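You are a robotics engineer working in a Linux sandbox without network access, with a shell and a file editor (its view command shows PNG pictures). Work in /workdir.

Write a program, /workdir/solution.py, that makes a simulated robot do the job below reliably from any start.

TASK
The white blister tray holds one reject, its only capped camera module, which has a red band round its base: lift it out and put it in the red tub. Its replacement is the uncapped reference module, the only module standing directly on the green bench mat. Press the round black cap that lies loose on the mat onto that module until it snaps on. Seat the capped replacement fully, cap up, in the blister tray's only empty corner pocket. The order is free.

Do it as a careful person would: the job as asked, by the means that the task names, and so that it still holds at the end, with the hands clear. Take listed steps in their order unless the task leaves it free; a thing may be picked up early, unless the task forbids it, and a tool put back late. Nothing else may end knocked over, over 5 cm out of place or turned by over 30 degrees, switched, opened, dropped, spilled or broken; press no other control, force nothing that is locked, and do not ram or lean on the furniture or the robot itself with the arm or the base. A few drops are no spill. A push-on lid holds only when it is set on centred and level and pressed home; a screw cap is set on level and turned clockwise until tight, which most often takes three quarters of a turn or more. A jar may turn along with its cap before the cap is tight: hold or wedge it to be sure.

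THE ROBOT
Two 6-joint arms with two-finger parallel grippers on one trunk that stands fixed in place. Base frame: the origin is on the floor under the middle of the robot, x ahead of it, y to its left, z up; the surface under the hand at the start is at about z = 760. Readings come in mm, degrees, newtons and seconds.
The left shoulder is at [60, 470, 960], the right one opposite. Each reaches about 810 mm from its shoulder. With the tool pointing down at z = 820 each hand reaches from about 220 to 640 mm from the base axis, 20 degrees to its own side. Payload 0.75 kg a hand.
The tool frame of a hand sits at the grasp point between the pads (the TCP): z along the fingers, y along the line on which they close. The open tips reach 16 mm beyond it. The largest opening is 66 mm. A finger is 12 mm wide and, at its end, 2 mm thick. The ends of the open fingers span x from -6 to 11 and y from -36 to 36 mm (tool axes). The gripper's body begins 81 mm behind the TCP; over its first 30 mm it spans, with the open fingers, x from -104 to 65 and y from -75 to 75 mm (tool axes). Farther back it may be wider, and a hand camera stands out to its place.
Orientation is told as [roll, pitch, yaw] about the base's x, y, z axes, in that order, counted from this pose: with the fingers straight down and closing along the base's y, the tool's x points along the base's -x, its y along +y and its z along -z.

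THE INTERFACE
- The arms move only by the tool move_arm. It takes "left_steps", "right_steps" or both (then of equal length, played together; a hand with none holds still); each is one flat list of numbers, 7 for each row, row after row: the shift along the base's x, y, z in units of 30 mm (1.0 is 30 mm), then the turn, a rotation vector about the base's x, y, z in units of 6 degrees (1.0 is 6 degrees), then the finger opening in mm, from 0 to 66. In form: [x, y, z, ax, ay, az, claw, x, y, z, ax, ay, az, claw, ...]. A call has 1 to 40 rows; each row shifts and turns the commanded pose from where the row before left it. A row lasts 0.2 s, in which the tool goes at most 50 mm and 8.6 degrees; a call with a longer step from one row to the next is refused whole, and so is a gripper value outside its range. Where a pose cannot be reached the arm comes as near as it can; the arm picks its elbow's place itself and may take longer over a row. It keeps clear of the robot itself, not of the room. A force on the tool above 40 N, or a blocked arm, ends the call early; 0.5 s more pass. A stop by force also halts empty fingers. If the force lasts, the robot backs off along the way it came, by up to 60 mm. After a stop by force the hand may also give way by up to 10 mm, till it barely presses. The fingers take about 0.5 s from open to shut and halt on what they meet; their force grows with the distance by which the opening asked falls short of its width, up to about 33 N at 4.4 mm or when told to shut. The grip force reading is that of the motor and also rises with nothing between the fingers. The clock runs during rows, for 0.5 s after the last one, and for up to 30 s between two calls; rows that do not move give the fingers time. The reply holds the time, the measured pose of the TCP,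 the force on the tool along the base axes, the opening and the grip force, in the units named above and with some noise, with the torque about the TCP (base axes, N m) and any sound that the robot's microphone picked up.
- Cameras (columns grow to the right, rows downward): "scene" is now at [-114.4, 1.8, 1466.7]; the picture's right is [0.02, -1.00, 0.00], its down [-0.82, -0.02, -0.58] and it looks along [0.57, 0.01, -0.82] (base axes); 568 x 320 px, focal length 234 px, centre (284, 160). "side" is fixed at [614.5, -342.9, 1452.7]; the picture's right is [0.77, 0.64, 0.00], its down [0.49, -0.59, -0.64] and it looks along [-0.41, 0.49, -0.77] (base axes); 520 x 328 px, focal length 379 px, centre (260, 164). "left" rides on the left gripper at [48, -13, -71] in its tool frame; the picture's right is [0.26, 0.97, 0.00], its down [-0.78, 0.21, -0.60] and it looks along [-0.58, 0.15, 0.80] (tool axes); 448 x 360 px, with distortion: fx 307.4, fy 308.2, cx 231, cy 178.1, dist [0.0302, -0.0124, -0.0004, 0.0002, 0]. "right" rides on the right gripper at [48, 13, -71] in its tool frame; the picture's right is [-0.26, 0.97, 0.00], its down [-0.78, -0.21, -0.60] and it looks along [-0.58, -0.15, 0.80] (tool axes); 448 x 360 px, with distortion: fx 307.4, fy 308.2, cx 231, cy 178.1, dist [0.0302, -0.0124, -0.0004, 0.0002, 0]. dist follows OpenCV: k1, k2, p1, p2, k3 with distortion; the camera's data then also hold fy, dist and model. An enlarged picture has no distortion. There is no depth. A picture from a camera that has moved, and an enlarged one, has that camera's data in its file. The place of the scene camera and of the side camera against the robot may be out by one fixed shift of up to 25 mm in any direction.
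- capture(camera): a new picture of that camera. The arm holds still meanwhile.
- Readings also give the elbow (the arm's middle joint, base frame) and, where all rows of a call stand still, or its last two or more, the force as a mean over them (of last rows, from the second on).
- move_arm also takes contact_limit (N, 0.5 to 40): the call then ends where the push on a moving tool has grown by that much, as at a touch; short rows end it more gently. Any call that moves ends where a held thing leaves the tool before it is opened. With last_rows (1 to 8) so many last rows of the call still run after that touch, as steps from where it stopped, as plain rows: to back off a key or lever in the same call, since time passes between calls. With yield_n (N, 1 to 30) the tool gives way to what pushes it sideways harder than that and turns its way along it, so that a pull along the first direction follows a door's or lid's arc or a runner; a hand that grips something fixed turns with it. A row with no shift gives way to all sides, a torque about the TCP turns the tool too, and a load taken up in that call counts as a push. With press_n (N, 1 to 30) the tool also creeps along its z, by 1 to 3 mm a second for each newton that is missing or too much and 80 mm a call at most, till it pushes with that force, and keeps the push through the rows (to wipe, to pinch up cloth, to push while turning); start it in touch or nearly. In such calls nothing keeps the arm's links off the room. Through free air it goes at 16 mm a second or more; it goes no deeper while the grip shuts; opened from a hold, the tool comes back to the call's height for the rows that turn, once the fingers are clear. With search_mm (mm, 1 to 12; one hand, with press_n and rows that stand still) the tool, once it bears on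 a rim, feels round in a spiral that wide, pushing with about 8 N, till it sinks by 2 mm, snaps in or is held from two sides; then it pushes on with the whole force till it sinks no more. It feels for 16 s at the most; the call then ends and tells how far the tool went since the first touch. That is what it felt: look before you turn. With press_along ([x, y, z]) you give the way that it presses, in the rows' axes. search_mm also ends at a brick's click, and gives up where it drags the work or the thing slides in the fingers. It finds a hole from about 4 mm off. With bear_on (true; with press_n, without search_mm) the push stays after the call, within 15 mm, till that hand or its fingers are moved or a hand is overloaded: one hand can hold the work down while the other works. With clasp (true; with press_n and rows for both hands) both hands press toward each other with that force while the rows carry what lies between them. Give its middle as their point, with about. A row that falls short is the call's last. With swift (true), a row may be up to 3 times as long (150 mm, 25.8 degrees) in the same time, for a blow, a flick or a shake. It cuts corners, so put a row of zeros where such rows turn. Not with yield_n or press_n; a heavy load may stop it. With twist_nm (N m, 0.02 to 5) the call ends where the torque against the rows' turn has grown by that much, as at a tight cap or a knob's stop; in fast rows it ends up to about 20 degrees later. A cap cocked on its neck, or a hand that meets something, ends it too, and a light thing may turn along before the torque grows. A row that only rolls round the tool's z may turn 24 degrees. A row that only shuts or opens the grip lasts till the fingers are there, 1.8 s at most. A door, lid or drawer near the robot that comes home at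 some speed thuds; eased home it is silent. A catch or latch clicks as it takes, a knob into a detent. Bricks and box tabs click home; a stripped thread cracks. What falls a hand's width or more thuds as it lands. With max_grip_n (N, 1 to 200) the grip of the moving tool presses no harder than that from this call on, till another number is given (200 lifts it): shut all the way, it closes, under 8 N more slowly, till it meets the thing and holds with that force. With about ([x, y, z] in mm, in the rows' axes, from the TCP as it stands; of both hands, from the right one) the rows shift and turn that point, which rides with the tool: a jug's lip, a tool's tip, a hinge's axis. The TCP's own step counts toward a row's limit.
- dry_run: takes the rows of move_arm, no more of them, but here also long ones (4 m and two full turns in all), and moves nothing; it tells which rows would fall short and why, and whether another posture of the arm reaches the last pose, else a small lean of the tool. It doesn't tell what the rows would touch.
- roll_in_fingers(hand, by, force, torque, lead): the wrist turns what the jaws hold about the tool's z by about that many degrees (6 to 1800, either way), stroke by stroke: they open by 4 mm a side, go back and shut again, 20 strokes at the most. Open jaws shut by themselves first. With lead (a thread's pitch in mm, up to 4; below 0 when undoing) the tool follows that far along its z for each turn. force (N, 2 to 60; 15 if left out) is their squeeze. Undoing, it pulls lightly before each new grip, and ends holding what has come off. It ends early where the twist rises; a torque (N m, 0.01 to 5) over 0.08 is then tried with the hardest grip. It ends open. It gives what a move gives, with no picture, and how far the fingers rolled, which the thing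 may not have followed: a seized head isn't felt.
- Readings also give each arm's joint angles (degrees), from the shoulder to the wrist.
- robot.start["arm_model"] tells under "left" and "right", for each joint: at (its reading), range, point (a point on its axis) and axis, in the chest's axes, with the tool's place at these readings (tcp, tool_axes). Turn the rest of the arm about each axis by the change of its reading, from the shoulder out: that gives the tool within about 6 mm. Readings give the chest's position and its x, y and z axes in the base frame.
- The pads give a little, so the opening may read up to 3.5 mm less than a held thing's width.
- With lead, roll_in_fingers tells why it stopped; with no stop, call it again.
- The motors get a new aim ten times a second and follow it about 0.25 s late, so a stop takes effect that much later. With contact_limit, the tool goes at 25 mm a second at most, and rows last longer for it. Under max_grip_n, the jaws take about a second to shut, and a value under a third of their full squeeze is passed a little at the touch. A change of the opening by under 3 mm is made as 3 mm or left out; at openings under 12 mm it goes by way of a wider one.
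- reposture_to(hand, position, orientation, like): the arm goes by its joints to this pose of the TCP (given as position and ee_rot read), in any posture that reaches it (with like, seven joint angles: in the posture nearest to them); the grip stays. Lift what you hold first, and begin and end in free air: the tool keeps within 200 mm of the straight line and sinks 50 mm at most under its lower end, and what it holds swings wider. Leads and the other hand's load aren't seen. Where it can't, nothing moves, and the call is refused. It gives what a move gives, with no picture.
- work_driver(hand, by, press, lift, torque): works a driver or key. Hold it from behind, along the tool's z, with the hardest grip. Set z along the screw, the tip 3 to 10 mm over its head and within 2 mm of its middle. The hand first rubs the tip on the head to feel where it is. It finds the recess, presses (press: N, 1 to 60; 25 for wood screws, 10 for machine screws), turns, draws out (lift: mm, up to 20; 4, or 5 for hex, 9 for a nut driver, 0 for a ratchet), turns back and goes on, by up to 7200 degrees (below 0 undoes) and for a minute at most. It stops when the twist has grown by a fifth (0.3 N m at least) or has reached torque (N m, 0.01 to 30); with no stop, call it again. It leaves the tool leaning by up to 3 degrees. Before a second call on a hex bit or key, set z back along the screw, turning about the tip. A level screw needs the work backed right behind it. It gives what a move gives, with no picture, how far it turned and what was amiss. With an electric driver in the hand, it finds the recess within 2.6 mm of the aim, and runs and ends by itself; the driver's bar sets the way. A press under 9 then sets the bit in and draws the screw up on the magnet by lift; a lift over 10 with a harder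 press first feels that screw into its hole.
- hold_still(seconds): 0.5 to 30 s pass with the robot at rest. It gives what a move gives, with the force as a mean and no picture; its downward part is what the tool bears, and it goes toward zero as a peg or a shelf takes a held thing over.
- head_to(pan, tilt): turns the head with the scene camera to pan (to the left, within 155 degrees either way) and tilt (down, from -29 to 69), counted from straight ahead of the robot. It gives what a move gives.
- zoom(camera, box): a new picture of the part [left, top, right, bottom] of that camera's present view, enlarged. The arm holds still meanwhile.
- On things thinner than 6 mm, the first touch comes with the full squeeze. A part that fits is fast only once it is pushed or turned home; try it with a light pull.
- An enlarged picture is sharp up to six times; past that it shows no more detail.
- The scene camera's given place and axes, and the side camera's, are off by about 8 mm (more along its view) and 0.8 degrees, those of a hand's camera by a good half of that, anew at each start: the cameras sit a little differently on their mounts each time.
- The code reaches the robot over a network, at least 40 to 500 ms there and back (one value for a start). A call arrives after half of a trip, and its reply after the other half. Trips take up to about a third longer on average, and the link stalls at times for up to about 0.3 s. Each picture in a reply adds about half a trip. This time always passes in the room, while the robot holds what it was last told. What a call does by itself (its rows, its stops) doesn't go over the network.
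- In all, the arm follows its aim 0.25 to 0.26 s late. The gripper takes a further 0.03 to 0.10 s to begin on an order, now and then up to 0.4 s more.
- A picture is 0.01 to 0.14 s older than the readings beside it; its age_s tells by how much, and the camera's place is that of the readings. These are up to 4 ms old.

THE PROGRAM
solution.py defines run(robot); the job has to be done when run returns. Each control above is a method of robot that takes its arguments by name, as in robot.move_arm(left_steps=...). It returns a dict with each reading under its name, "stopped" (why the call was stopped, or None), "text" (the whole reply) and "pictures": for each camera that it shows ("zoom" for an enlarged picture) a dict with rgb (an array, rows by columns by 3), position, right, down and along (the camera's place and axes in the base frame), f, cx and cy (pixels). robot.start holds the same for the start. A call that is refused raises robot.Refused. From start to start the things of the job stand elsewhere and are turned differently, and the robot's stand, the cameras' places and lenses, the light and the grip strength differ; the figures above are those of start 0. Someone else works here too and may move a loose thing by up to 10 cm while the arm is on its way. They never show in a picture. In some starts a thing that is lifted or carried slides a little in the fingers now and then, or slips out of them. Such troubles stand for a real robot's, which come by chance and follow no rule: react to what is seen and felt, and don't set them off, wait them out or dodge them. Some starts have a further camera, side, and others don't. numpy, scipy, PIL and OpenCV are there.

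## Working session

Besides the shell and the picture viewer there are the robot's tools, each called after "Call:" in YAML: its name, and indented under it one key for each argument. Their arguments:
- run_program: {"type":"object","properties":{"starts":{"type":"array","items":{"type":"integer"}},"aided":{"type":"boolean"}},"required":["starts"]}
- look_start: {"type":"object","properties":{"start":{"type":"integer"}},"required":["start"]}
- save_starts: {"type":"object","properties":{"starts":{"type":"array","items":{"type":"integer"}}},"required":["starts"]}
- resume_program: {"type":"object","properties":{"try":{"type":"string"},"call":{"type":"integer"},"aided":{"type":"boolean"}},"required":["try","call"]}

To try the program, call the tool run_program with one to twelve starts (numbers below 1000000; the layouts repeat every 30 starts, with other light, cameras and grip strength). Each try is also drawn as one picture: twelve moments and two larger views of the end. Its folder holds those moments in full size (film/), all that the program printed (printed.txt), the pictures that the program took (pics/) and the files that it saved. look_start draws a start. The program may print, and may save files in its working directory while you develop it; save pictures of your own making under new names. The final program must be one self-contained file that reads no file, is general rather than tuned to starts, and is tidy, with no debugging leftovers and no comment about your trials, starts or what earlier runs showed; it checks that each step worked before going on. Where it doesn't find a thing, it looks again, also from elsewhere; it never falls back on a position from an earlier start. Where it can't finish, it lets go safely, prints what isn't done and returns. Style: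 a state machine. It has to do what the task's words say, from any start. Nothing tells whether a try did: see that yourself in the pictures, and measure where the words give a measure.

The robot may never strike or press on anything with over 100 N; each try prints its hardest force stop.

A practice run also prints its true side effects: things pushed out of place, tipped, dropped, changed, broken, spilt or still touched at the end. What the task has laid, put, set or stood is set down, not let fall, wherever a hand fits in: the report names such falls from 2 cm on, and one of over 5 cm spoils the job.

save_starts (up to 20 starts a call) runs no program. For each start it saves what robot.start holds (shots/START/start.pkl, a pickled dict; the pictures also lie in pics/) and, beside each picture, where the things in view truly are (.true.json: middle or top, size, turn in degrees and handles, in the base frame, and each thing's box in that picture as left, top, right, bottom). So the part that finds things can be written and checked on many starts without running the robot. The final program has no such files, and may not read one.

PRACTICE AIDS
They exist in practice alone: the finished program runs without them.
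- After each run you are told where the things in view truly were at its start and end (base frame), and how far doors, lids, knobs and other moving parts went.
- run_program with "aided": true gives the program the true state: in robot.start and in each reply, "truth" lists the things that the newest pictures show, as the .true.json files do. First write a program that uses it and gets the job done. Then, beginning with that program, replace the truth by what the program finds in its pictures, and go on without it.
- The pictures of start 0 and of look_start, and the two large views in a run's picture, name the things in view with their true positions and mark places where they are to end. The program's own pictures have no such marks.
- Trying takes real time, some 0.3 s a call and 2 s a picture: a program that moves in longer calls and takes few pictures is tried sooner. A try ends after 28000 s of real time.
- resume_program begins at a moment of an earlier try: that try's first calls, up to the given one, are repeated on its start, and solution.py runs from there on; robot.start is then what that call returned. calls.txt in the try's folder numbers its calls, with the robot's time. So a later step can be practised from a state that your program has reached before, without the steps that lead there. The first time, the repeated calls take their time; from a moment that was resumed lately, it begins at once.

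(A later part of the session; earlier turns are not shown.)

```bash
cd /workdir && ls src tools tmp | head -80 && wc -l src/* && cat src/10_core.py src/20_arm.py
```

```text
src:
10_core.py
20_arm.py
30_fit.py
40_models.py
50_find.py
60_survey.py
70_hand.py
80_plan.py
90_job.py

tmp:
a.png
an.py
an2.py
arm_old.py
b.png
c.png
capP.pkl
collect.py
expA.py
expB.py
expC.py
expD.py
expE.py
expF.py
expG.py
expH.py
expI.py
expJ.py
g1.py
g2.py
g3.py
g4.py
g5.py
h1.py
h2.py
h3.py
h4.py
h5.py
h6.py
h7.py
h8.py
h9.py
i1.py
i2.py
i3.py
i4.py
i5.py
i6.py
j1.py
j2.py
k1.py
k2.py
k3.py
k4.py
k5.py
k6.py
k7.py
k8.py
lay.py
lib.py
modP.pkl
spy.py
tray.pkl

tools:
base.py
brief.py
build.py
dev.py
dsheet.py
ed.py
kin.py
mont.py
pics.py
sheet.py
  172 src/10_core.py
  164 src/20_arm.py
  157 src/30_fit.py
  127 src/40_models.py
  139 src/50_find.py
   90 src/60_survey.py
  252 src/70_hand.py
   97 src/80_plan.py
  200 src/90_job.py
 1398 total
import copy
import enum
import itertools
import math
from dataclasses import dataclass

import cv2
import numpy as np
from scipy import ndimage
from scipy.spatial.transform import Rotation

# ---------------------------------------------------------------------------
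# Geometry (mm, degrees, base frame)
# ---------------------------------------------------------------------------

UP = np.array([0.0, 0.0, 1.0])
BENCH_Z = 760.0
TOOL_DOWN = np.diag([-1.0, 1.0, -1.0])


def unit(v):
    return v / np.linalg.norm(v, axis=-1, keepdims=True)


def turn(rotvec):
    """Rotation matrix of a rotation vector in radians."""
    return cv2.Rodrigues(np.asarray(rotvec, float))[0]


def turn_between(first, second):
    """Rotation vector, in radians, that takes one orientation to another."""
    return Rotation.from_matrix(second @ first.T).as_rotvec()


def swing(a, b):
    """The least rotation that takes the direction a to the direction b."""
    axis = np.cross(a, b)
    size = np.linalg.norm(axis)
    return np.eye(3) if size < 1e-9 else turn(axis / size * math.atan2(size, a @ b))


def angle_between(a, b):
    return math.degrees(math.atan2(np.linalg.norm(np.cross(a, b)), a @ b))


def tool_pose(yaw, tilt):
    """Tool axes with a level closing line and the fingers leaning toward yaw."""
    return Rotation.from_euler("ZY", [yaw, -tilt], degrees=True).as_matrix() @ TOOL_DOWN


def yawed(yaw):
    return turn(UP * math.radians(yaw))


def at_height(point, z):
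    return np.array([point[0], point[1], z], float)


def flat_distance(a, b):
    return math.hypot(a[0] - b[0], a[1] - b[1])


class Pose:
    """Place and axes of a thing; its third axis points up."""

    def __init__(self, origin, axes=None):
        self.origin = np.array(origin, float)
        self.axes = np.eye(3) if axes is None else axes

    @property
    def up(self):
        return self.axes[:, 2]

    @property
    def yaw(self):
        return math.degrees(math.atan2(self.axes[1, 0], self.axes[0, 0]))

    def to_world(self, points):
        return np.asarray(points, float) @ self.axes.T + self.origin

    def to_local(self, points):
        return (np.asarray(points, float) - self.origin) @ self.axes

    def carry(self, local):
        """The pose in the world of one that is given in this frame."""
        return Pose(self.to_world(local.origin), self.axes @ local.axes)

    def relative(self, pose):
        return Pose(self.to_local(pose.origin), self.axes.T @ pose.axes)

    def moved(self, shift):
        return Pose(self.origin + shift, self.axes)


class View:
    """A picture with its camera, free of lens distortion."""

    def __init__(self, picture):
        self.position = np.array(picture["position"], float)
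        u, _, v = np.linalg.svd(np.array([picture[k] for k in ("right", "down", "along")], float))
        self.axes = u @ v
        self.f, self.cx, self.cy = picture["f"], picture["cx"], picture["cy"]
        rgb = np.ascontiguousarray(picture["rgb"], np.uint8)
        self.height, self.width = rgb.shape[:2]
        if picture.get("dist") is not None:
            lens = np.array([[self.f, 0, self.cx], [0, picture.get("fy", self.f), self.cy], [0, 0, 1]])
            ideal = np.array([[self.f, 0, self.cx], [0, self.f, self.cy], [0, 0, 1]])
            grid = cv2.initUndistortRectifyMap(lens, np.array(picture["dist"], float), None, ideal,
                                               (self.width, self.height), cv2.CV_32FC1)
            rgb = cv2.remap(rgb, *grid, cv2.INTER_CUBIC, borderMode=cv2.BORDER_REPLICATE)
        self.rgb = rgb
        self.slopes = {}
        self.hidden = np.zeros(rgb.shape[:2], np.uint8)

    @property
    def pose(self):
        return Pose(self.position, self.axes.T)

    def placed(self, pose):
        """The same camera somewhere else, to work out where things will show."""
        camera = copy.copy(self)
        camera.position, camera.axes = pose.origin, pose.axes.T
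        return camera

    def without(self, solids):
        """The same picture with all hidden that convex solids, given by their corners, cover."""
        view = copy.copy(self)
        view.hidden = self.hidden.copy()
        for corners in solids:
            pixels = np.clip(self.project(corners), -5000, 5000).astype(np.int32)
            cv2.fillConvexPoly(view.hidden, cv2.convexHull(pixels), 255)
        return view

    def blurred_slopes(self, sigma):
        """Slopes of brightness and greenness to the right and downward, scaled to the blur."""
        if sigma not in self.slopes:
            image = shades(self, sigma)
            self.slopes[sigma] = np.dstack([cv2.Sobel(image, -1, *way) for way in ((1, 0), (0, 1))]) * (sigma / 8)
        return self.slopes[sigma]

    def depth(self, points):
        return (np.asarray(points, float) - self.position) @ self.axes[2]

    def project(self, points):
        local = (np.asarray(points, float) - self.position) @ self.axes.T
        return local[..., :2] / np.maximum(local[..., 2:], 1.0) * self.f + (self.cx, self.cy)

    def rays(self, pixels):
        xy = (np.asarray(pixels, float) - (self.cx, self.cy)) / self.f
        return np.concatenate([xy, np.ones_like(xy[..., :1])], -1) @ self.axes

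    def on_plane(self, pixels, z):
        rays = self.rays(pixels)
        return self.position + rays * ((z - self.position[2]) / rays[..., 2:])

    def inside(self, pixels, margin=0):
        u, v = pixels[..., 0], pixels[..., 1]
        return (u >= margin) & (u <= self.width - 1 - margin) & (v >= margin) & (v <= self.height - 1 - margin)

    def clear(self, pixels, margin=0):
        """Which pixels are within the picture and not marked as hidden."""
        return self.inside(pixels, margin) & (sample(self.hidden, pixels) == 0)

    def box_round(self, point, radius):
        """Zoom box that holds a ball round the point."""
        u, v = self.project(point)
        half_h = min(max(radius * self.f / max(self.depth(point), 1.0), self.height / 12), self.height / 2)
        half_w = half_h * self.width / self.height
        u, v = np.clip(u, half_w, self.width - half_w), np.clip(v, half_h, self.height - half_h)
        return [max(0, int(u - half_w)), max(0, int(v - half_h)),
                min(self.width, int(u + half_w)), min(self.height, int(v + half_h))]


# ---------------------------------------------------------------------------
# Arms
# ---------------------------------------------------------------------------

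JOINTS = [0, 1, 3, 4, 5, 6]                                  # the six that move
DEAD_BAND = np.array([0.17, 1.05, 0.36, 0.06, 0.06, 0.06])  # degrees by which friction makes a joint trail
STIFFNESS = np.array([2.4, 2.4, 2.4, 0.8, 0.8, 0.4])        # N m for each degree


class Kinematics:
    def __init__(self, model, chest):
        self.home = np.array(model["at"])[JOINTS]
        self.points = np.array(model["point"])[JOINTS] + chest
        self.axes = unit(np.array(model["axis"])[JOINTS])
        self.tcp = np.array(model["tcp"]) + chest
        u, _, v = np.linalg.svd(np.array(model["tool_axes"]).T)
        self.tool = u @ v
        self.shoulder = self.points[1]

    def forward(self, q):
        """Pose of the tool and its Jacobian at the joint angles q."""
        rot, shift, axes, points = np.eye(3), np.zeros(3), [], []
        for axis, point, angle in zip(self.axes, self.points, np.radians(q - self.home)):
            axes.append(rot @ axis)
            points.append(rot @ point + shift)
            step = turn(axis * angle)
            shift = shift + rot @ (point - step @ point)
            rot = rot @ step
        tcp, axes = rot @ self.tcp + shift, np.array(axes)
        return Pose(tcp, rot @ self.tool), np.vstack([np.cross(axes, tcp - np.array(points)).T, axes.T])

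    def inverse(self, goal, seed):
        """Joint angles near the seed for a pose, or None if it is out of reach."""
        q = np.array(seed, float)
        weight = np.array([1, 1, 1, 200, 200, 200.0])
        for _ in range(40):
            pose, jacobian = self.forward(q)
            miss = np.r_[goal.origin - pose.origin, turn_between(pose.axes, goal.axes)] * weight
            if np.abs(miss).max() < 0.005:
                return q
            jacobian = jacobian * weight[:, None]
            step = np.degrees(np.linalg.solve(jacobian.T @ jacobian + 4 * np.eye(6), jacobian.T @ miss))
            q += step * min(1.0, 20 / np.abs(step).max())
        return None


class Setback(Exception):
    """A step went wrong; the job is looked over again."""


class Arm:
    """One arm, moved so that its joints' friction is made up for."""

    def __init__(self, robot, side):
        self.robot, self.side = robot, side
        self.kin = Kinematics(robot.start["arm_model"][side], np.array(robot.start["chest position"]))
        self.opening = 66.0
        self.read(robot.start)
        self.command = self.q.copy()
        self.lens = View(robot.start["pictures"][side])
        self.mount = self.lens.pose.relative(self.tool)     # the tool as it is read, from the camera
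        self.fingers = self.mount                           # the tool as it is seen

    def read(self, reply):
        self.reply = reply
        turned = Rotation.from_euler("xyz", reply[self.side + "_ee_rot"], degrees=True).as_matrix()
        self.tool = Pose(reply[self.side + "_position"], turned @ TOOL_DOWN)
        self.width = reply[self.side + "_width"]
        self.force = np.array(reply.get(self.side + "_mean force", reply[self.side + "_force"]), float)
        angles = np.array(reply[self.side + "_joint angles"])[JOINTS]
        solved = self.kin.inverse(self.tool, angles)
        self.q = angles if solved is None else solved

    def solve(self, pose, seed):
        q = self.kin.inverse(pose, seed)
        if q is None:
            raise Setback(f"the {self.side} arm cannot reach {np.round(pose.origin)}")
        return q

    def play(self, commands, **options):
        """Sends joint commands as rows of move_arm."""
        pose, rows = self.kin.forward(self.command)[0], []
        for q in commands:
            following = self.kin.forward(q)[0]
            shift, spin = following.origin - pose.origin, np.degrees(turn_between(pose.axes, following.axes))
            parts = int(max(np.linalg.norm(shift) / 48, np.linalg.norm(spin) / 8.2)) + 1
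            rows += [[*(shift / parts / 30), *(spin / parts / 6), self.opening]] * parts
            pose = following
        self.command = commands[-1]
        for first in range(0, len(rows), 40):
            steps = [float(x) for row in rows[first:first + 40] for x in row]
            self.read(self.robot.move_arm(**{self.side + "_steps": steps}, **options))
            if self.reply["stopped"]:
                self.command = self.q.copy()
                raise Setback(f"the {self.side} arm was stopped: {self.reply['stopped']}")

    def travel(self, poses, pace):
        """Leads the joints along straight lines through the poses, at so many mm a row."""
        pose, q, commands = self.tool, self.q, []
        anchor, lead = q, np.clip(self.command - q, -DEAD_BAND, DEAD_BAND)
        for goal in poses:
            shift, spin = goal.origin - pose.origin, turn_between(pose.axes, goal.axes)
            count = int(max(np.linalg.norm(shift) / pace, np.degrees(np.linalg.norm(spin)) / 4.5)) + 1
            shares = np.arange(1, count + 1) / count
            if count > 2:
                shares = np.r_[0.4 / count, shares[:-1], 1 - 0.3 / count, 1.0]
            for share in shares:
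                q = self.solve(Pose(pose.origin + shift * share, turn(spin * share) @ pose.axes), q)
                moving = np.abs(q - anchor) > 0.08
                lead, anchor = np.where(moving, np.sign(q - anchor) * DEAD_BAND, lead), np.where(moving, q, anchor)
                commands.append(q + lead)
            pose = goal
        self.play(commands + commands[-1:])
        self.command = self.q + lead

    def go(self, *poses, within=4.0, pace=22.0):
        """Moves through the poses, and corrects until the last is reached within so many mm."""
        goal = poses[-1]
        self.travel(poses, pace)
        for _ in range(4):
            miss = np.linalg.norm(goal.origin - self.tool.origin)
            skew = math.degrees(np.linalg.norm(turn_between(self.tool.axes, goal.axes)))
            if miss < within and skew < 0.3 + within / 3:
                break
            if miss > 40:
                raise Setback(f"the {self.side} arm fell short of {np.round(goal.origin)}")
            self.travel([goal], pace)

    def advance(self, point, pace=5.0):
        """Goes on to a point without turning. It is exact while every joint keeps its way."""
        pose, shift = self.kin.forward(self.command)[0], point - self.tool.origin
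        count = max(1, int(np.linalg.norm(shift) / pace))
        commands = [self.solve(pose.moved(shift * (k + 1) / count), self.command) for k in range(count)]
        self.play(commands + commands[-1:])
        F = yawed(self.bearing(point)).T; print("    adv", self.side, F @ shift, F @ (self.tool.origin - point), round(self.reach(point)))  #dbg

    def sink(self, shift):
        """Goes on straight down by a few mm. The base joint and the elbow, which hardly have to
        move for that, are left without lead, or they would creep on."""
        lead = (self.command - self.q) * (0, 1, 0.15, 1, 1, 1)
        steps = [self.solve(self.tool.moved(shift * share), self.q) + lead for share in (0.0, 0.5, 1.0)]
        point = self.tool.origin + shift  #dbg
        self.play(steps + steps[-1:])
        F = yawed(self.bearing(point)).T; print("    snk", self.side, F @ shift, F @ (self.tool.origin - point), round(self.reach(point)))  #dbg

    def lean(self, rest, force):
        """The command that makes the tool push with a force, from a command that pushes with none."""
        jacobian = self.kin.forward(self.q)[1]
        return rest + (jacobian[:3].T @ force) / 1000 / STIFFNESS

    def set_opening(self, opening, **options):
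        self.opening = float(opening)
        self.play([self.command] * 3, **options)

    def camera_at(self, tool):
        return self.lens.placed(tool.carry(self.mount.relative(Pose((0, 0, 0)))))

    def look(self, point=None, radius=None):
        """A picture from the hand's camera, enlarged round a point if one is given."""
        if point is None:
            return View(self.robot.capture(camera=self.side)["pictures"][self.side])
        box = self.camera_at(self.tool).box_round(point, radius)
        return View(self.robot.zoom(camera=self.side, box=box)["pictures"]["zoom"])
```

```bash
cd /workdir && cat src/70_hand.py
```

```text
# ---------------------------------------------------------------------------
# What a hand can do
# ---------------------------------------------------------------------------

CARRY_HEIGHT = 55.0
APPROACH_OPENING = 38.0
ENTRY_DEPTH = 2.7


@dataclass
class Stance:
    """How the tool stands at a place on the bench."""
    place: np.ndarray
    yaw: float
    tilt: float

    @property
    def axes(self):
        return tool_pose(self.yaw, self.tilt)


@dataclass
class Load:
    """A cap, or a capped module, that is held by the cap."""
    pose: Pose          # of the cap, from the hand's camera
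    shape: object
    depth: float        # of the foot below the cap's rim
    source: Stance
    axes: np.ndarray    # of the tool as it took hold
    level: np.ndarray   # the mat's normal as it was seen there


class Hand(Arm):
    """An arm that steers by its camera. Its poses are as read from the motors, so they are
    a little off, but the fingers and the things that they go to are off alike."""

    def __init__(self, robot, side):
        super().__init__(robot, side)
        self.sign = 1 if side == "left" else -1
        self.calibrated = False
        self.shift = np.zeros(3)    # from where the survey has a thing to where this hand sees it
        self.load = None

    # Places and ways

    @property
    def camera(self):
        return self.camera_at(self.tool).pose

    @property
    def held(self):
        return self.camera.carry(self.load.pose)

    def reach(self, point):
        return flat_distance(point, self.kin.shoulder)

    def bearing(self, point):
        return math.degrees(math.atan2(*(point - self.kin.shoulder)[1::-1]))

    def slant(self, point):
        """The way in for each mm of descent, along which none of the big joints turns back."""
        return yawed(self.bearing(point)) @ np.array([0.45, 0.2, -1.0])

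    def park(self):
        rest = Pose((250, 380 * self.sign, 980), tool_pose(-25 * self.sign, 0))
        if np.linalg.norm(rest.origin - self.tool.origin) > 35:
            self.go(rest, within=30, pace=35)

    def rise(self, height):
        self.go(self.tool.moved(UP * height), within=12, pace=12)

    def face(self, point, axes, distance):
        """Goes to where the camera has the point in view, clear of the fingers and their load."""
        camera = self.camera_at(Pose((0, 0, 0), axes)).pose
        past = (13, 24 * self.sign, 0) if self.load else (18, 0, 0)
        sight = unit(camera.carry(self.fingers).to_world(TIP + past) - camera.origin)
        self.go(Pose(point - camera.origin - sight * distance, axes), within=12)

    def aimed(self, handle, target, turning):
        """The tool's pose that brings a handle, which rides with it, onto a target."""
        spin = swing(handle.up, target.up) if turning else np.eye(3)
        return Pose(target.origin + spin @ (self.tool.origin - handle.origin), spin @ self.tool.axes)

    def close_in(self, handle, target, measure, heights):
        """Brings a handle down the slant toward a target, through the heights. `measure` looks
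        afresh and gives both their poses; the last ones are returned."""
        way = self.slant(target.origin)
        self.go(self.aimed(handle, target, True).moved(-way * 46))
        self.go(self.aimed(*measure(), True).moved(-way * 32), within=8, pace=8)
        for height in heights:
            self.advance(self.aimed(*measure(), False).origin - way * height)
        return measure()

    def enter(self, handle, target, measure):
        """Leads a handle a little way into the mouth at the target, so gently that a miss does no harm.
        Returns both their poses, or None if the hand is not lined up for it."""
        handle, target = self.close_in(handle, target, measure, (20, 11, 4.5))
        gap = target.origin - handle.origin
        height = -gap @ target.up
        outward, sideways, _ = yawed(self.bearing(target.origin)).T @ (gap + height * target.up) / max(height, 1.0)
        if not (0.1 < outward < 0.9 and -0.05 < sideways < 0.6):
            return None
        self.advance(self.tool.origin + gap * (1 + ENTRY_DEPTH / height))
        return measure()

    # Seeing

    def past_hand(self, view):
        """The picture less what the fingers and their load cover."""
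        fingers = view.pose.carry(self.fingers)
        solids = [fingers.to_world(corners) for corners in finger_solids(self.width)]
        if self.load:
            body = cylinder(MODULE_RADIUS + 0.5, -self.load.depth, CAP_HEIGHT)
            solids.append(view.pose.carry(self.load.pose).to_world(body))
        return view.without(solids)

    def wide_view(self):
        view = self.look()
        if not self.calibrated:
            fingers, share = fit_fingers(view, view.pose.carry(self.mount), self.width)
            print(self.side, "fingers", round(share, 2), self.mount.relative(view.pose.relative(fingers)).origin)  #dbg
            if share > 0.7:
                self.fingers, self.calibrated = view.pose.relative(fingers), True
        return self.past_hand(view)

    def seek(self, place, axes, finder, name):
        """Looks at a place of the survey, then round it from higher up, until the finder has a pose."""
        expected = place + self.shift
        outward = yawed(self.bearing(place))[:, 0]
        for distance, beyond in ((230, 0), (290, 70), (290, -70)):
            self.face(expected + UP * 8 + outward * beyond, axes, distance)
            view = self.wide_view()
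            found = finder(view, expected) if self.calibrated else None
            if found is not None:
                return found
        raise Setback(f"the {self.side} hand does not see the {name}")

    def seek_round_thing(self, place, axes, shape, rim, level, name):
        def finder(view, expected):
            spots = Ground(view, expected + UP * 8, 150).small_things()
            for spot in sorted(spots, key=lambda spot: flat_distance(spot, expected))[:3]:
                guess = Pose(spot + UP * (rim / 2 - 7), level)
                pose, share = fit_round_thing(self.look(spot, 28), shape, guess, 8, 26, 3.0)
                print("  cand", name, spot, pose.origin, pose.up, round(share, 2))  #dbg
                if share > 0.65:
                    return pose
            return None

        pose = self.seek(place, axes, finder, name)
        self.note_shift(place, pose.to_world(-UP * rim))
        return pose

    def seek_tray(self, tray, pocket, axes):
        def finder(view, expected):
            pose, share = find_tray(view, tray.moved(self.shift), 60, 3.0)
            print("  tray", pose.origin, pose.up, round(share, 2))  #dbg
            return pose if share > 0.68 else None

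        centre = pocket_centre(*pocket)
        pose = self.seek(tray.to_world(centre), axes, finder, "tray")
        self.note_shift(tray.to_world(centre), pose.to_world(centre))
        return pose

    def seek_tub(self, tub, axes):
        return self.seek(tub.origin, axes, lambda view, expected: find_tub(view, expected, 130), "tub")

    def note_shift(self, surveyed, seen):
        if flat_distance(surveyed + self.shift, seen) < 50:
            self.shift = seen - surveyed

    def see_load(self, view=None):
        """Fits the load again, since it may slide in the fingers."""
        view = view or self.look(self.held.origin + UP * 2, 24)
        pose = track(view, self.load.shape, view.pose.carry(self.load.pose), 3.0, (-7, 0, 7))
        if pose is None:
            raise Setback(f"the load is no longer seen in the {self.side} hand")
        self.load.pose = view.pose.relative(pose)
        return pose

    # Taking and leaving

    def take(self, cap, shape, depth, stance):
        """Takes hold of a cap, loose or on its module, and lifts it."""
        clearance = 5.08 * math.sin(math.radians(stance.tilt)) + (1.0 if depth else 2.0)
        upright = tool_pose(0, stance.tilt).T
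        pinch = Pose(TIP - upright @ (1.0, 0, clearance), upright)

        def measure():
            nonlocal cap
            cap = track(self.look(cap.origin + UP * 4, 28), shape, cap, 2.0)
            if cap is None:
                raise Setback("the thing to be taken is no longer where it was")
            print("  take", self.camera.carry(self.fingers).carry(pinch).to_local(cap.origin), cap.up, track.share)  #dbg
            return self.camera.carry(self.fingers).carry(pinch), cap

        self.opening = APPROACH_OPENING
        handle, cap = self.close_in(self.camera.carry(self.fingers).carry(pinch), cap, measure, (20, 10))
        self.advance(self.aimed(handle, cap, False).origin)
        axes, seen = self.tool.axes, self.camera.relative(cap)
        self.set_opening(0)
        print("  grip", self.width, self.reply[self.side + "_gripper_force"])  #dbg
        if not 18 < self.width < 28:
            raise Setback(f"the fingers shut to {self.width:.0f} mm, which is no cap's width")
        self.load = Load(seen, shape, depth, stance, axes, cap.up)
        self.rise(CARRY_HEIGHT)
        self.see_load()
        print("  held", self.fingers.relative(self.load.pose).origin, self.held.up - cap.up, self.width)  #dbg

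    def turned_to(self, stance):
        """The tool's axes that keep the load upright in a stance, and level axes there."""
        spin = yawed(stance.yaw - self.load.source.yaw)
        return spin @ self.load.axes, swing(UP, spin @ self.load.level)

    def lower_until_borne(self, up, most):
        """Goes down in short steps until the tool no longer follows. Tells whether it came to rest."""
        for _ in range(int(most / 3.5) + 1):
            before = self.tool.origin[2]
            self.sink(-up * 3.5)
            print("  lower", round(before - self.tool.origin[2], 1), self.force)  #dbg
            if before - self.tool.origin[2] < 1.5:
                return True
        return False

    def set_down(self, foot, level):
        """Sets the load on the mat or on the tub's floor, whose height is known roughly."""
        target, way = Pose(foot + UP * self.load.depth, level), self.slant(foot)
        self.go(self.aimed(self.held, target, True).moved(-way * CARRY_HEIGHT), within=8)
        self.go(self.aimed(self.see_load(), target, True).moved(-way * 24), within=8, pace=8)
        self.advance(self.aimed(self.held, target, False).origin - way * 8)
        if not self.lower_until_borne(UP, 28):
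            raise Setback("nothing bears the load where it was to be set down")
        self.let_go()

    def let_go(self):
        self.load = None
        self.set_opening(APPROACH_OPENING)
        self.rise(CARRY_HEIGHT + 10)

    def push(self, way, forces):
        """Presses along a way with one force after the other until something snaps, then eases off.
        Tells whether it heard the snap."""
        start, rest, snapped = self.q.copy(), self.command.copy(), False
        for force in forces:
            self.play(list(np.linspace(self.command, self.lean(rest + self.q - start, way * force), 4)[[1, 2, 3, 3]]))
            snapped = "heard: snap" in self.reply["text"]
            print("  push", force, self.tool.origin, self.force, snapped)  #dbg
            if snapped:
                break
        self.play(list(np.linspace(self.command, self.q, 6)[1:]))
        return snapped
```

```bash
cd /workdir && cat src/90_job.py src/60_survey.py
```

```text
# ---------------------------------------------------------------------------
# The job
# ---------------------------------------------------------------------------

class State(enum.Enum):
    SURVEY = enum.auto()
    PICK_UP = enum.auto()
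    PRESS_CAP = enum.auto()
    SEAT = enum.auto()
    DISCARD = enum.auto()
    PASS_ON = enum.auto()
    RECOVER = enum.auto()
    FINISH = enum.auto()
    DONE = enum.auto()


def is_within(part, mouth, depth):
    """Whether a part has gone level into a mouth by that depth."""
    x, y, z = mouth.to_local(part.origin)
    return z < -depth and math.hypot(x, y) < 3.5 and angle_between(part.up, mouth.up) < 9


class Job:
    """Caps the replacement, seats it and discards the reject. Every carry starts from a new survey."""

    MOST_SETBACKS = 2
    ATTEMPTS = 5

    def __init__(self, robot):
        self.robot = robot
        self.hands = [Hand(robot, side) for side in ("left", "right")]
        self.survey = None
        self.goal_pocket = self.reject_pocket = None
        self.thing = self.route = self.delivery = None
        self.snapped = self.seated = self.discarded = False
        self.setbacks = 0

    @property
    def hand(self):
        return self.route.hand

    def run(self):
        steps = {State.SURVEY: self.look_over, State.PICK_UP: self.pick_up, State.PRESS_CAP: self.press_cap,
                 State.SEAT: self.seat, State.DISCARD: self.discard, State.PASS_ON: self.pass_on,
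                 State.RECOVER: self.recover, State.FINISH: self.finish}
        state = State.SURVEY
        while state is not State.DONE:
            print(f"== {state.name} t={self.hands[0].reply['time']:.0f}/{self.hands[1].reply['time']:.0f}"); self.robot.tag = state.name  #dbg
            try:
                state = steps[state]()
            except (Setback, self.robot.Refused) as trouble:
                print(f"{state.name}: {trouble}")
                self.setbacks += 1
                state = State.RECOVER if self.setbacks <= self.MOST_SETBACKS else State.DONE

    def look_over(self):
        for hand in self.hands:
            hand.park()
        self.survey = survey = Survey(self.robot, HEAD_AIMS[0], self.survey)
        if self.goal_pocket is None:
            corners = [corner for corner in itertools.product((0, ROWS - 1), (0, COLUMNS - 1)) if survey.empty[corner]]
            capped = [tuple(pocket) for pocket in np.argwhere(survey.capped)]
            if len(corners) != 1 or len(capped) != 1:
                raise Setback("the tray does not show one empty corner and one capped module")
            self.goal_pocket, self.reject_pocket = corners[0], capped[0]
        if not self.seated:
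            replacement = survey.first(Kind.CAPPED)
            if replacement:
                return self.carry(replacement, survey.pocket_floor(self.goal_pocket), State.SEAT)
            cap, module = survey.first(Kind.CAP), survey.first(Kind.MODULE)
            if not (cap and module):
                raise Setback("the cap and the replacement are not both in sight")
            return self.carry(cap, module.foot, State.PRESS_CAP)
        if not self.discarded:
            if survey.capped[self.reject_pocket]:
                reject = Thing(Kind.CAPPED, survey.pocket_floor(self.reject_pocket), self.reject_pocket)
            else:
                reject = survey.first(Kind.CAPPED)
            if not (reject and survey.tub):
                raise Setback("the reject and the tub are not both in sight")
            return self.carry(reject, survey.tub.origin, State.DISCARD)
        return State.FINISH

    def carry(self, thing, place, delivery):
        self.route, direct = plan_route(self.hands, thing.foot, place, self.survey)
        self.thing, self.delivery = thing, delivery if direct else State.PASS_ON
        r = self.route; print("route", r.hand.side, round(r.cost, 1), self.delivery.name, r.start.tilt, [(round(r.hand.reach(s.place)), round(s.yaw - r.hand.bearing(s.place))) for s in (r.start, r.end)])  #dbg
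        return State.PICK_UP

    def pick_up(self):
        hand, thing, stance = self.hand, self.thing, self.route.start
        depth = 0.0 if thing.kind is Kind.CAP else CAP_SEAT
        shape = capped_edges if thing.kind is Kind.CAPPED and not self.seated and not thing.pocket else cap_edges
        hand.opening = 66.0
        if thing.pocket:
            tray = hand.seek_tray(self.survey.tray, thing.pocket, stance.axes)
            cap = tray.carry(Pose(pocket_centre(*thing.pocket) + UP * (depth - POCKET_DEPTH)))
        else:
            cap = hand.seek_round_thing(thing.foot, stance.axes, shape, depth, np.eye(3), thing.kind.value)
        hand.take(cap, shape, depth, stance)
        return self.delivery

    def press_cap(self):
        hand = self.hand
        axes, level = hand.turned_to(self.route.end)
        module = hand.seek_round_thing(self.route.end.place, axes, module_edges, 0.0, level, "replacement")
        top = Pose(UP * MODULE_HEIGHT)
        frame = yawed(hand.bearing(module.origin))  #dbg

        def measure():
            nonlocal module
            apart = np.linalg.norm(hand.held.origin - module.origin)
            view = hand.look((hand.held.origin + module.origin) / 2 + UP * 5, 22 + 0.28 * apart)
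            cap = hand.see_load(view)
            module = track(hand.past_hand(view), module_edges, Pose(module.origin, level), 0.5)
            if module is None:
                raise Setback("the replacement is no longer where it was")
            print("  press", frame.T @ level @ module.to_local(cap.origin), frame.T @ (cap.up - module.up), track.share, self.robot.rel())  #dbg
            return cap, module.carry(top)

        for _ in range(self.ATTEMPTS):
            poses = hand.enter(hand.held, Pose(module.origin, level).carry(top), measure)
            if poses and is_within(*poses, 1.5):
                cap, mouth = poses
                hand.sink(-mouth.up * (mouth.to_local(cap.origin)[2] + 5.5))
                if is_within(*measure(), 3.0):
                    self.snapped = hand.push(-mouth.up, (3, 6, 9, 12, 15))
                    hand.let_go()
                    return State.SURVEY
            hand.rise(25)
            measure()
        raise Setback("the cap does not go over the module")

    def seat(self):
        hand = self.hand
        axes, _ = hand.turned_to(self.route.end)
        tray = hand.seek_tray(self.survey.tray, self.goal_pocket, axes)
        pocket, foot = Pose(pocket_centre(*self.goal_pocket)), Pose(-UP * CAP_SEAT)
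        frame = yawed(hand.bearing(self.route.end.place))  #dbg

        def measure():
            nonlocal tray
            cap = hand.see_load()
            tray = track_tray(hand.past_hand(hand.look()), tray)
            if tray is None:
                raise Setback("the tray is no longer where it was")
            print("  seat", frame.T @ tray.axes @ tray.carry(pocket).to_local(cap.carry(foot).origin), frame.T @ (cap.up - tray.up), track.share, self.robot.rel("fourth end pocket", "reference module"))  #dbg
            return cap.carry(foot), tray.carry(pocket)

        for _ in range(self.ATTEMPTS):
            poses = hand.enter(hand.held.carry(foot), tray.carry(pocket), measure)
            if poses and is_within(*poses, 1.5):
                hand.lower_until_borne(tray.up, POCKET_DEPTH + 2)
                if is_within(*measure(), POCKET_DEPTH - 2.5):
                    hand.push(-tray.up, (3,))
                    hand.let_go()
                    self.seated = True
                    return State.SURVEY
            hand.rise(30)
            measure()
        raise Setback("the replacement does not go into the pocket")

    def discard(self):
        hand = self.hand
        axes, level = hand.turned_to(self.route.end)
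        tub = hand.seek_tub(self.survey.tub, axes)
        hand.set_down(tub.origin + UP * 4, level)
        self.discarded = True
        return State.SURVEY

    def pass_on(self):
        self.put_on_mat(self.route.end)
        return State.SURVEY

    def put_on_mat(self, stance):
        hand = self.hand
        axes, level = hand.turned_to(stance)
        hand.face(stance.place + hand.shift, axes, 190)
        hand.set_down(stance.place + hand.shift, level)

    def recover(self):
        for hand in self.hands:
            if hand.load and hand.width > 15:
                hand.rise(max(0.0, BENCH_Z + 90 - hand.tool.origin[2]))
                source = hand.load.source
                spot = min(self.survey.free_spots(), key=lambda spot: flat_distance(spot, source.place))
                self.put_on_mat(Stance(spot if self.thing.pocket else source.place, source.yaw, source.tilt))
            elif hand.tool.origin[2] < BENCH_Z + 90:
                hand.let_go()
            hand.load = None
        return State.SURVEY

    def finish(self):
        return State.DONE


def run(robot):
    Job(robot).run()


# ---------------------------------------------------------------------------
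# The survey with the head camera
# ---------------------------------------------------------------------------

WORK_MIDDLE = np.array([430.0, 30.0, BENCH_Z])
FARTHEST = 650.0
HEAD_AIMS = [(0, 50), (12, 46), (-12, 54)]


class Kind(enum.Enum):
    CAP = "loose cap"
    MODULE = "uncapped module"
    CAPPED = "capped module"
    UNCLEAR = "unclear thing"


@dataclass
class Thing:
    kind: Kind
    foot: np.ndarray
    pocket: tuple = None


def within(box, size, point, margin=0.0):
    return bool((np.abs(box.to_local(point)[:2]) < size / 2 + margin).all())


def slid_to_height(view, point, z):
    return view.on_plane(view.project(point), z)


class Survey:
    """What the head camera shows of the tray, the tub and the loose things, with the mat at BENCH_Z."""

    def __init__(self, robot, aim, earlier):
        self.robot, self.lift = robot, 0.0
        robot.head_to(pan=aim[0], tilt=aim[1])
        self.whole = View(robot.capture(camera="scene")["pictures"]["scene"])
        self.tray = self.see_tray(earlier)
        area = self.look(WORK_MIDDLE, 240)
        self.ground = Ground(area, WORK_MIDDLE + UP * 8, 400)
        self.tub = find_tub(area, WORK_MIDDLE, 330)
        spots = [spot for spot in self.ground.small_things()
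                 if spot[0] < FARTHEST and not within(self.tray, TRAY_SIZE, spot, 5)]
        self.things = [self.identify(spot) for spot in spots[:4]]
        print("survey", self.tray.origin, self.tub and self.tub.origin, *[f'{t.kind.name}{t.foot[:2].round().astype(int)}' for t in self.things])  #dbg

    def look(self, point, radius):
        box = self.whole.box_round(point - UP * self.lift, radius)
        view = View(self.robot.zoom(camera="scene", box=box)["pictures"]["zoom"])
        return view.placed(view.pose.moved(UP * self.lift))

    def see_tray(self, earlier):
        top = WORK_MIDDLE + UP * TRAY_HEIGHT
        rough, _ = rough_tray(self.whole, top, 450, range(-90, 90, 6))
        view = self.look(rough.origin, 175)
        for yaw in (rough.yaw, rough.yaw + 90):
            usual = earlier.tray.yaw if earlier else 0.0
            yaw = usual + (yaw - usual + 90) % 180 - 90
            tray, share = find_tray(view, Pose(rough.origin, yawed(yaw)), 70, 0.3)
            if share > 0.7:
                self.empty, self.capped = read_pockets(view, tray)
                self.lift = top[2] - tray.origin[2]
                return Pose(at_height(tray.origin, top[2]), yawed(tray.yaw))
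        raise Setback("the blister tray is not in sight")

    def identify(self, spot):
        view = self.look(spot, 30)
        cap, cap_share = fit_round_thing(view, cap_edges, Pose(spot - UP * 6), 9, 0, 0.3)
        module, module_share = fit_round_thing(view, module_edges, Pose(spot - UP * 9), 7, 0, 0.3)
        print("  identify", spot, round(cap_share, 2), round(module_share, 2), round(mat_below(view, cap), 2))  #dbg
        if cap_share > 0.62:
            kind, rim = (Kind.CAP, 0.0) if mat_below(view, cap) > 0.5 else (Kind.CAPPED, CAP_SEAT)
            return Thing(kind, slid_to_height(view, cap.origin, BENCH_Z + rim) - UP * rim)
        if module_share > 0.45:
            return Thing(Kind.MODULE, slid_to_height(view, module.origin, BENCH_Z))
        return Thing(Kind.UNCLEAR, at_height(spot, BENCH_Z))

    def first(self, kind):
        return next((thing for thing in self.things if thing.kind is kind), None)

    def pocket_floor(self, pocket):
        return self.tray.to_world(pocket_centre(*pocket) - UP * POCKET_DEPTH)

    def free_spots(self):
        """Places with bare mat all round."""
        clear = self.ground.share(self.ground.mat, 55) > 0.985
        return self.ground.points[::10, ::10][clear[::10, ::10]] - UP * 8
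```

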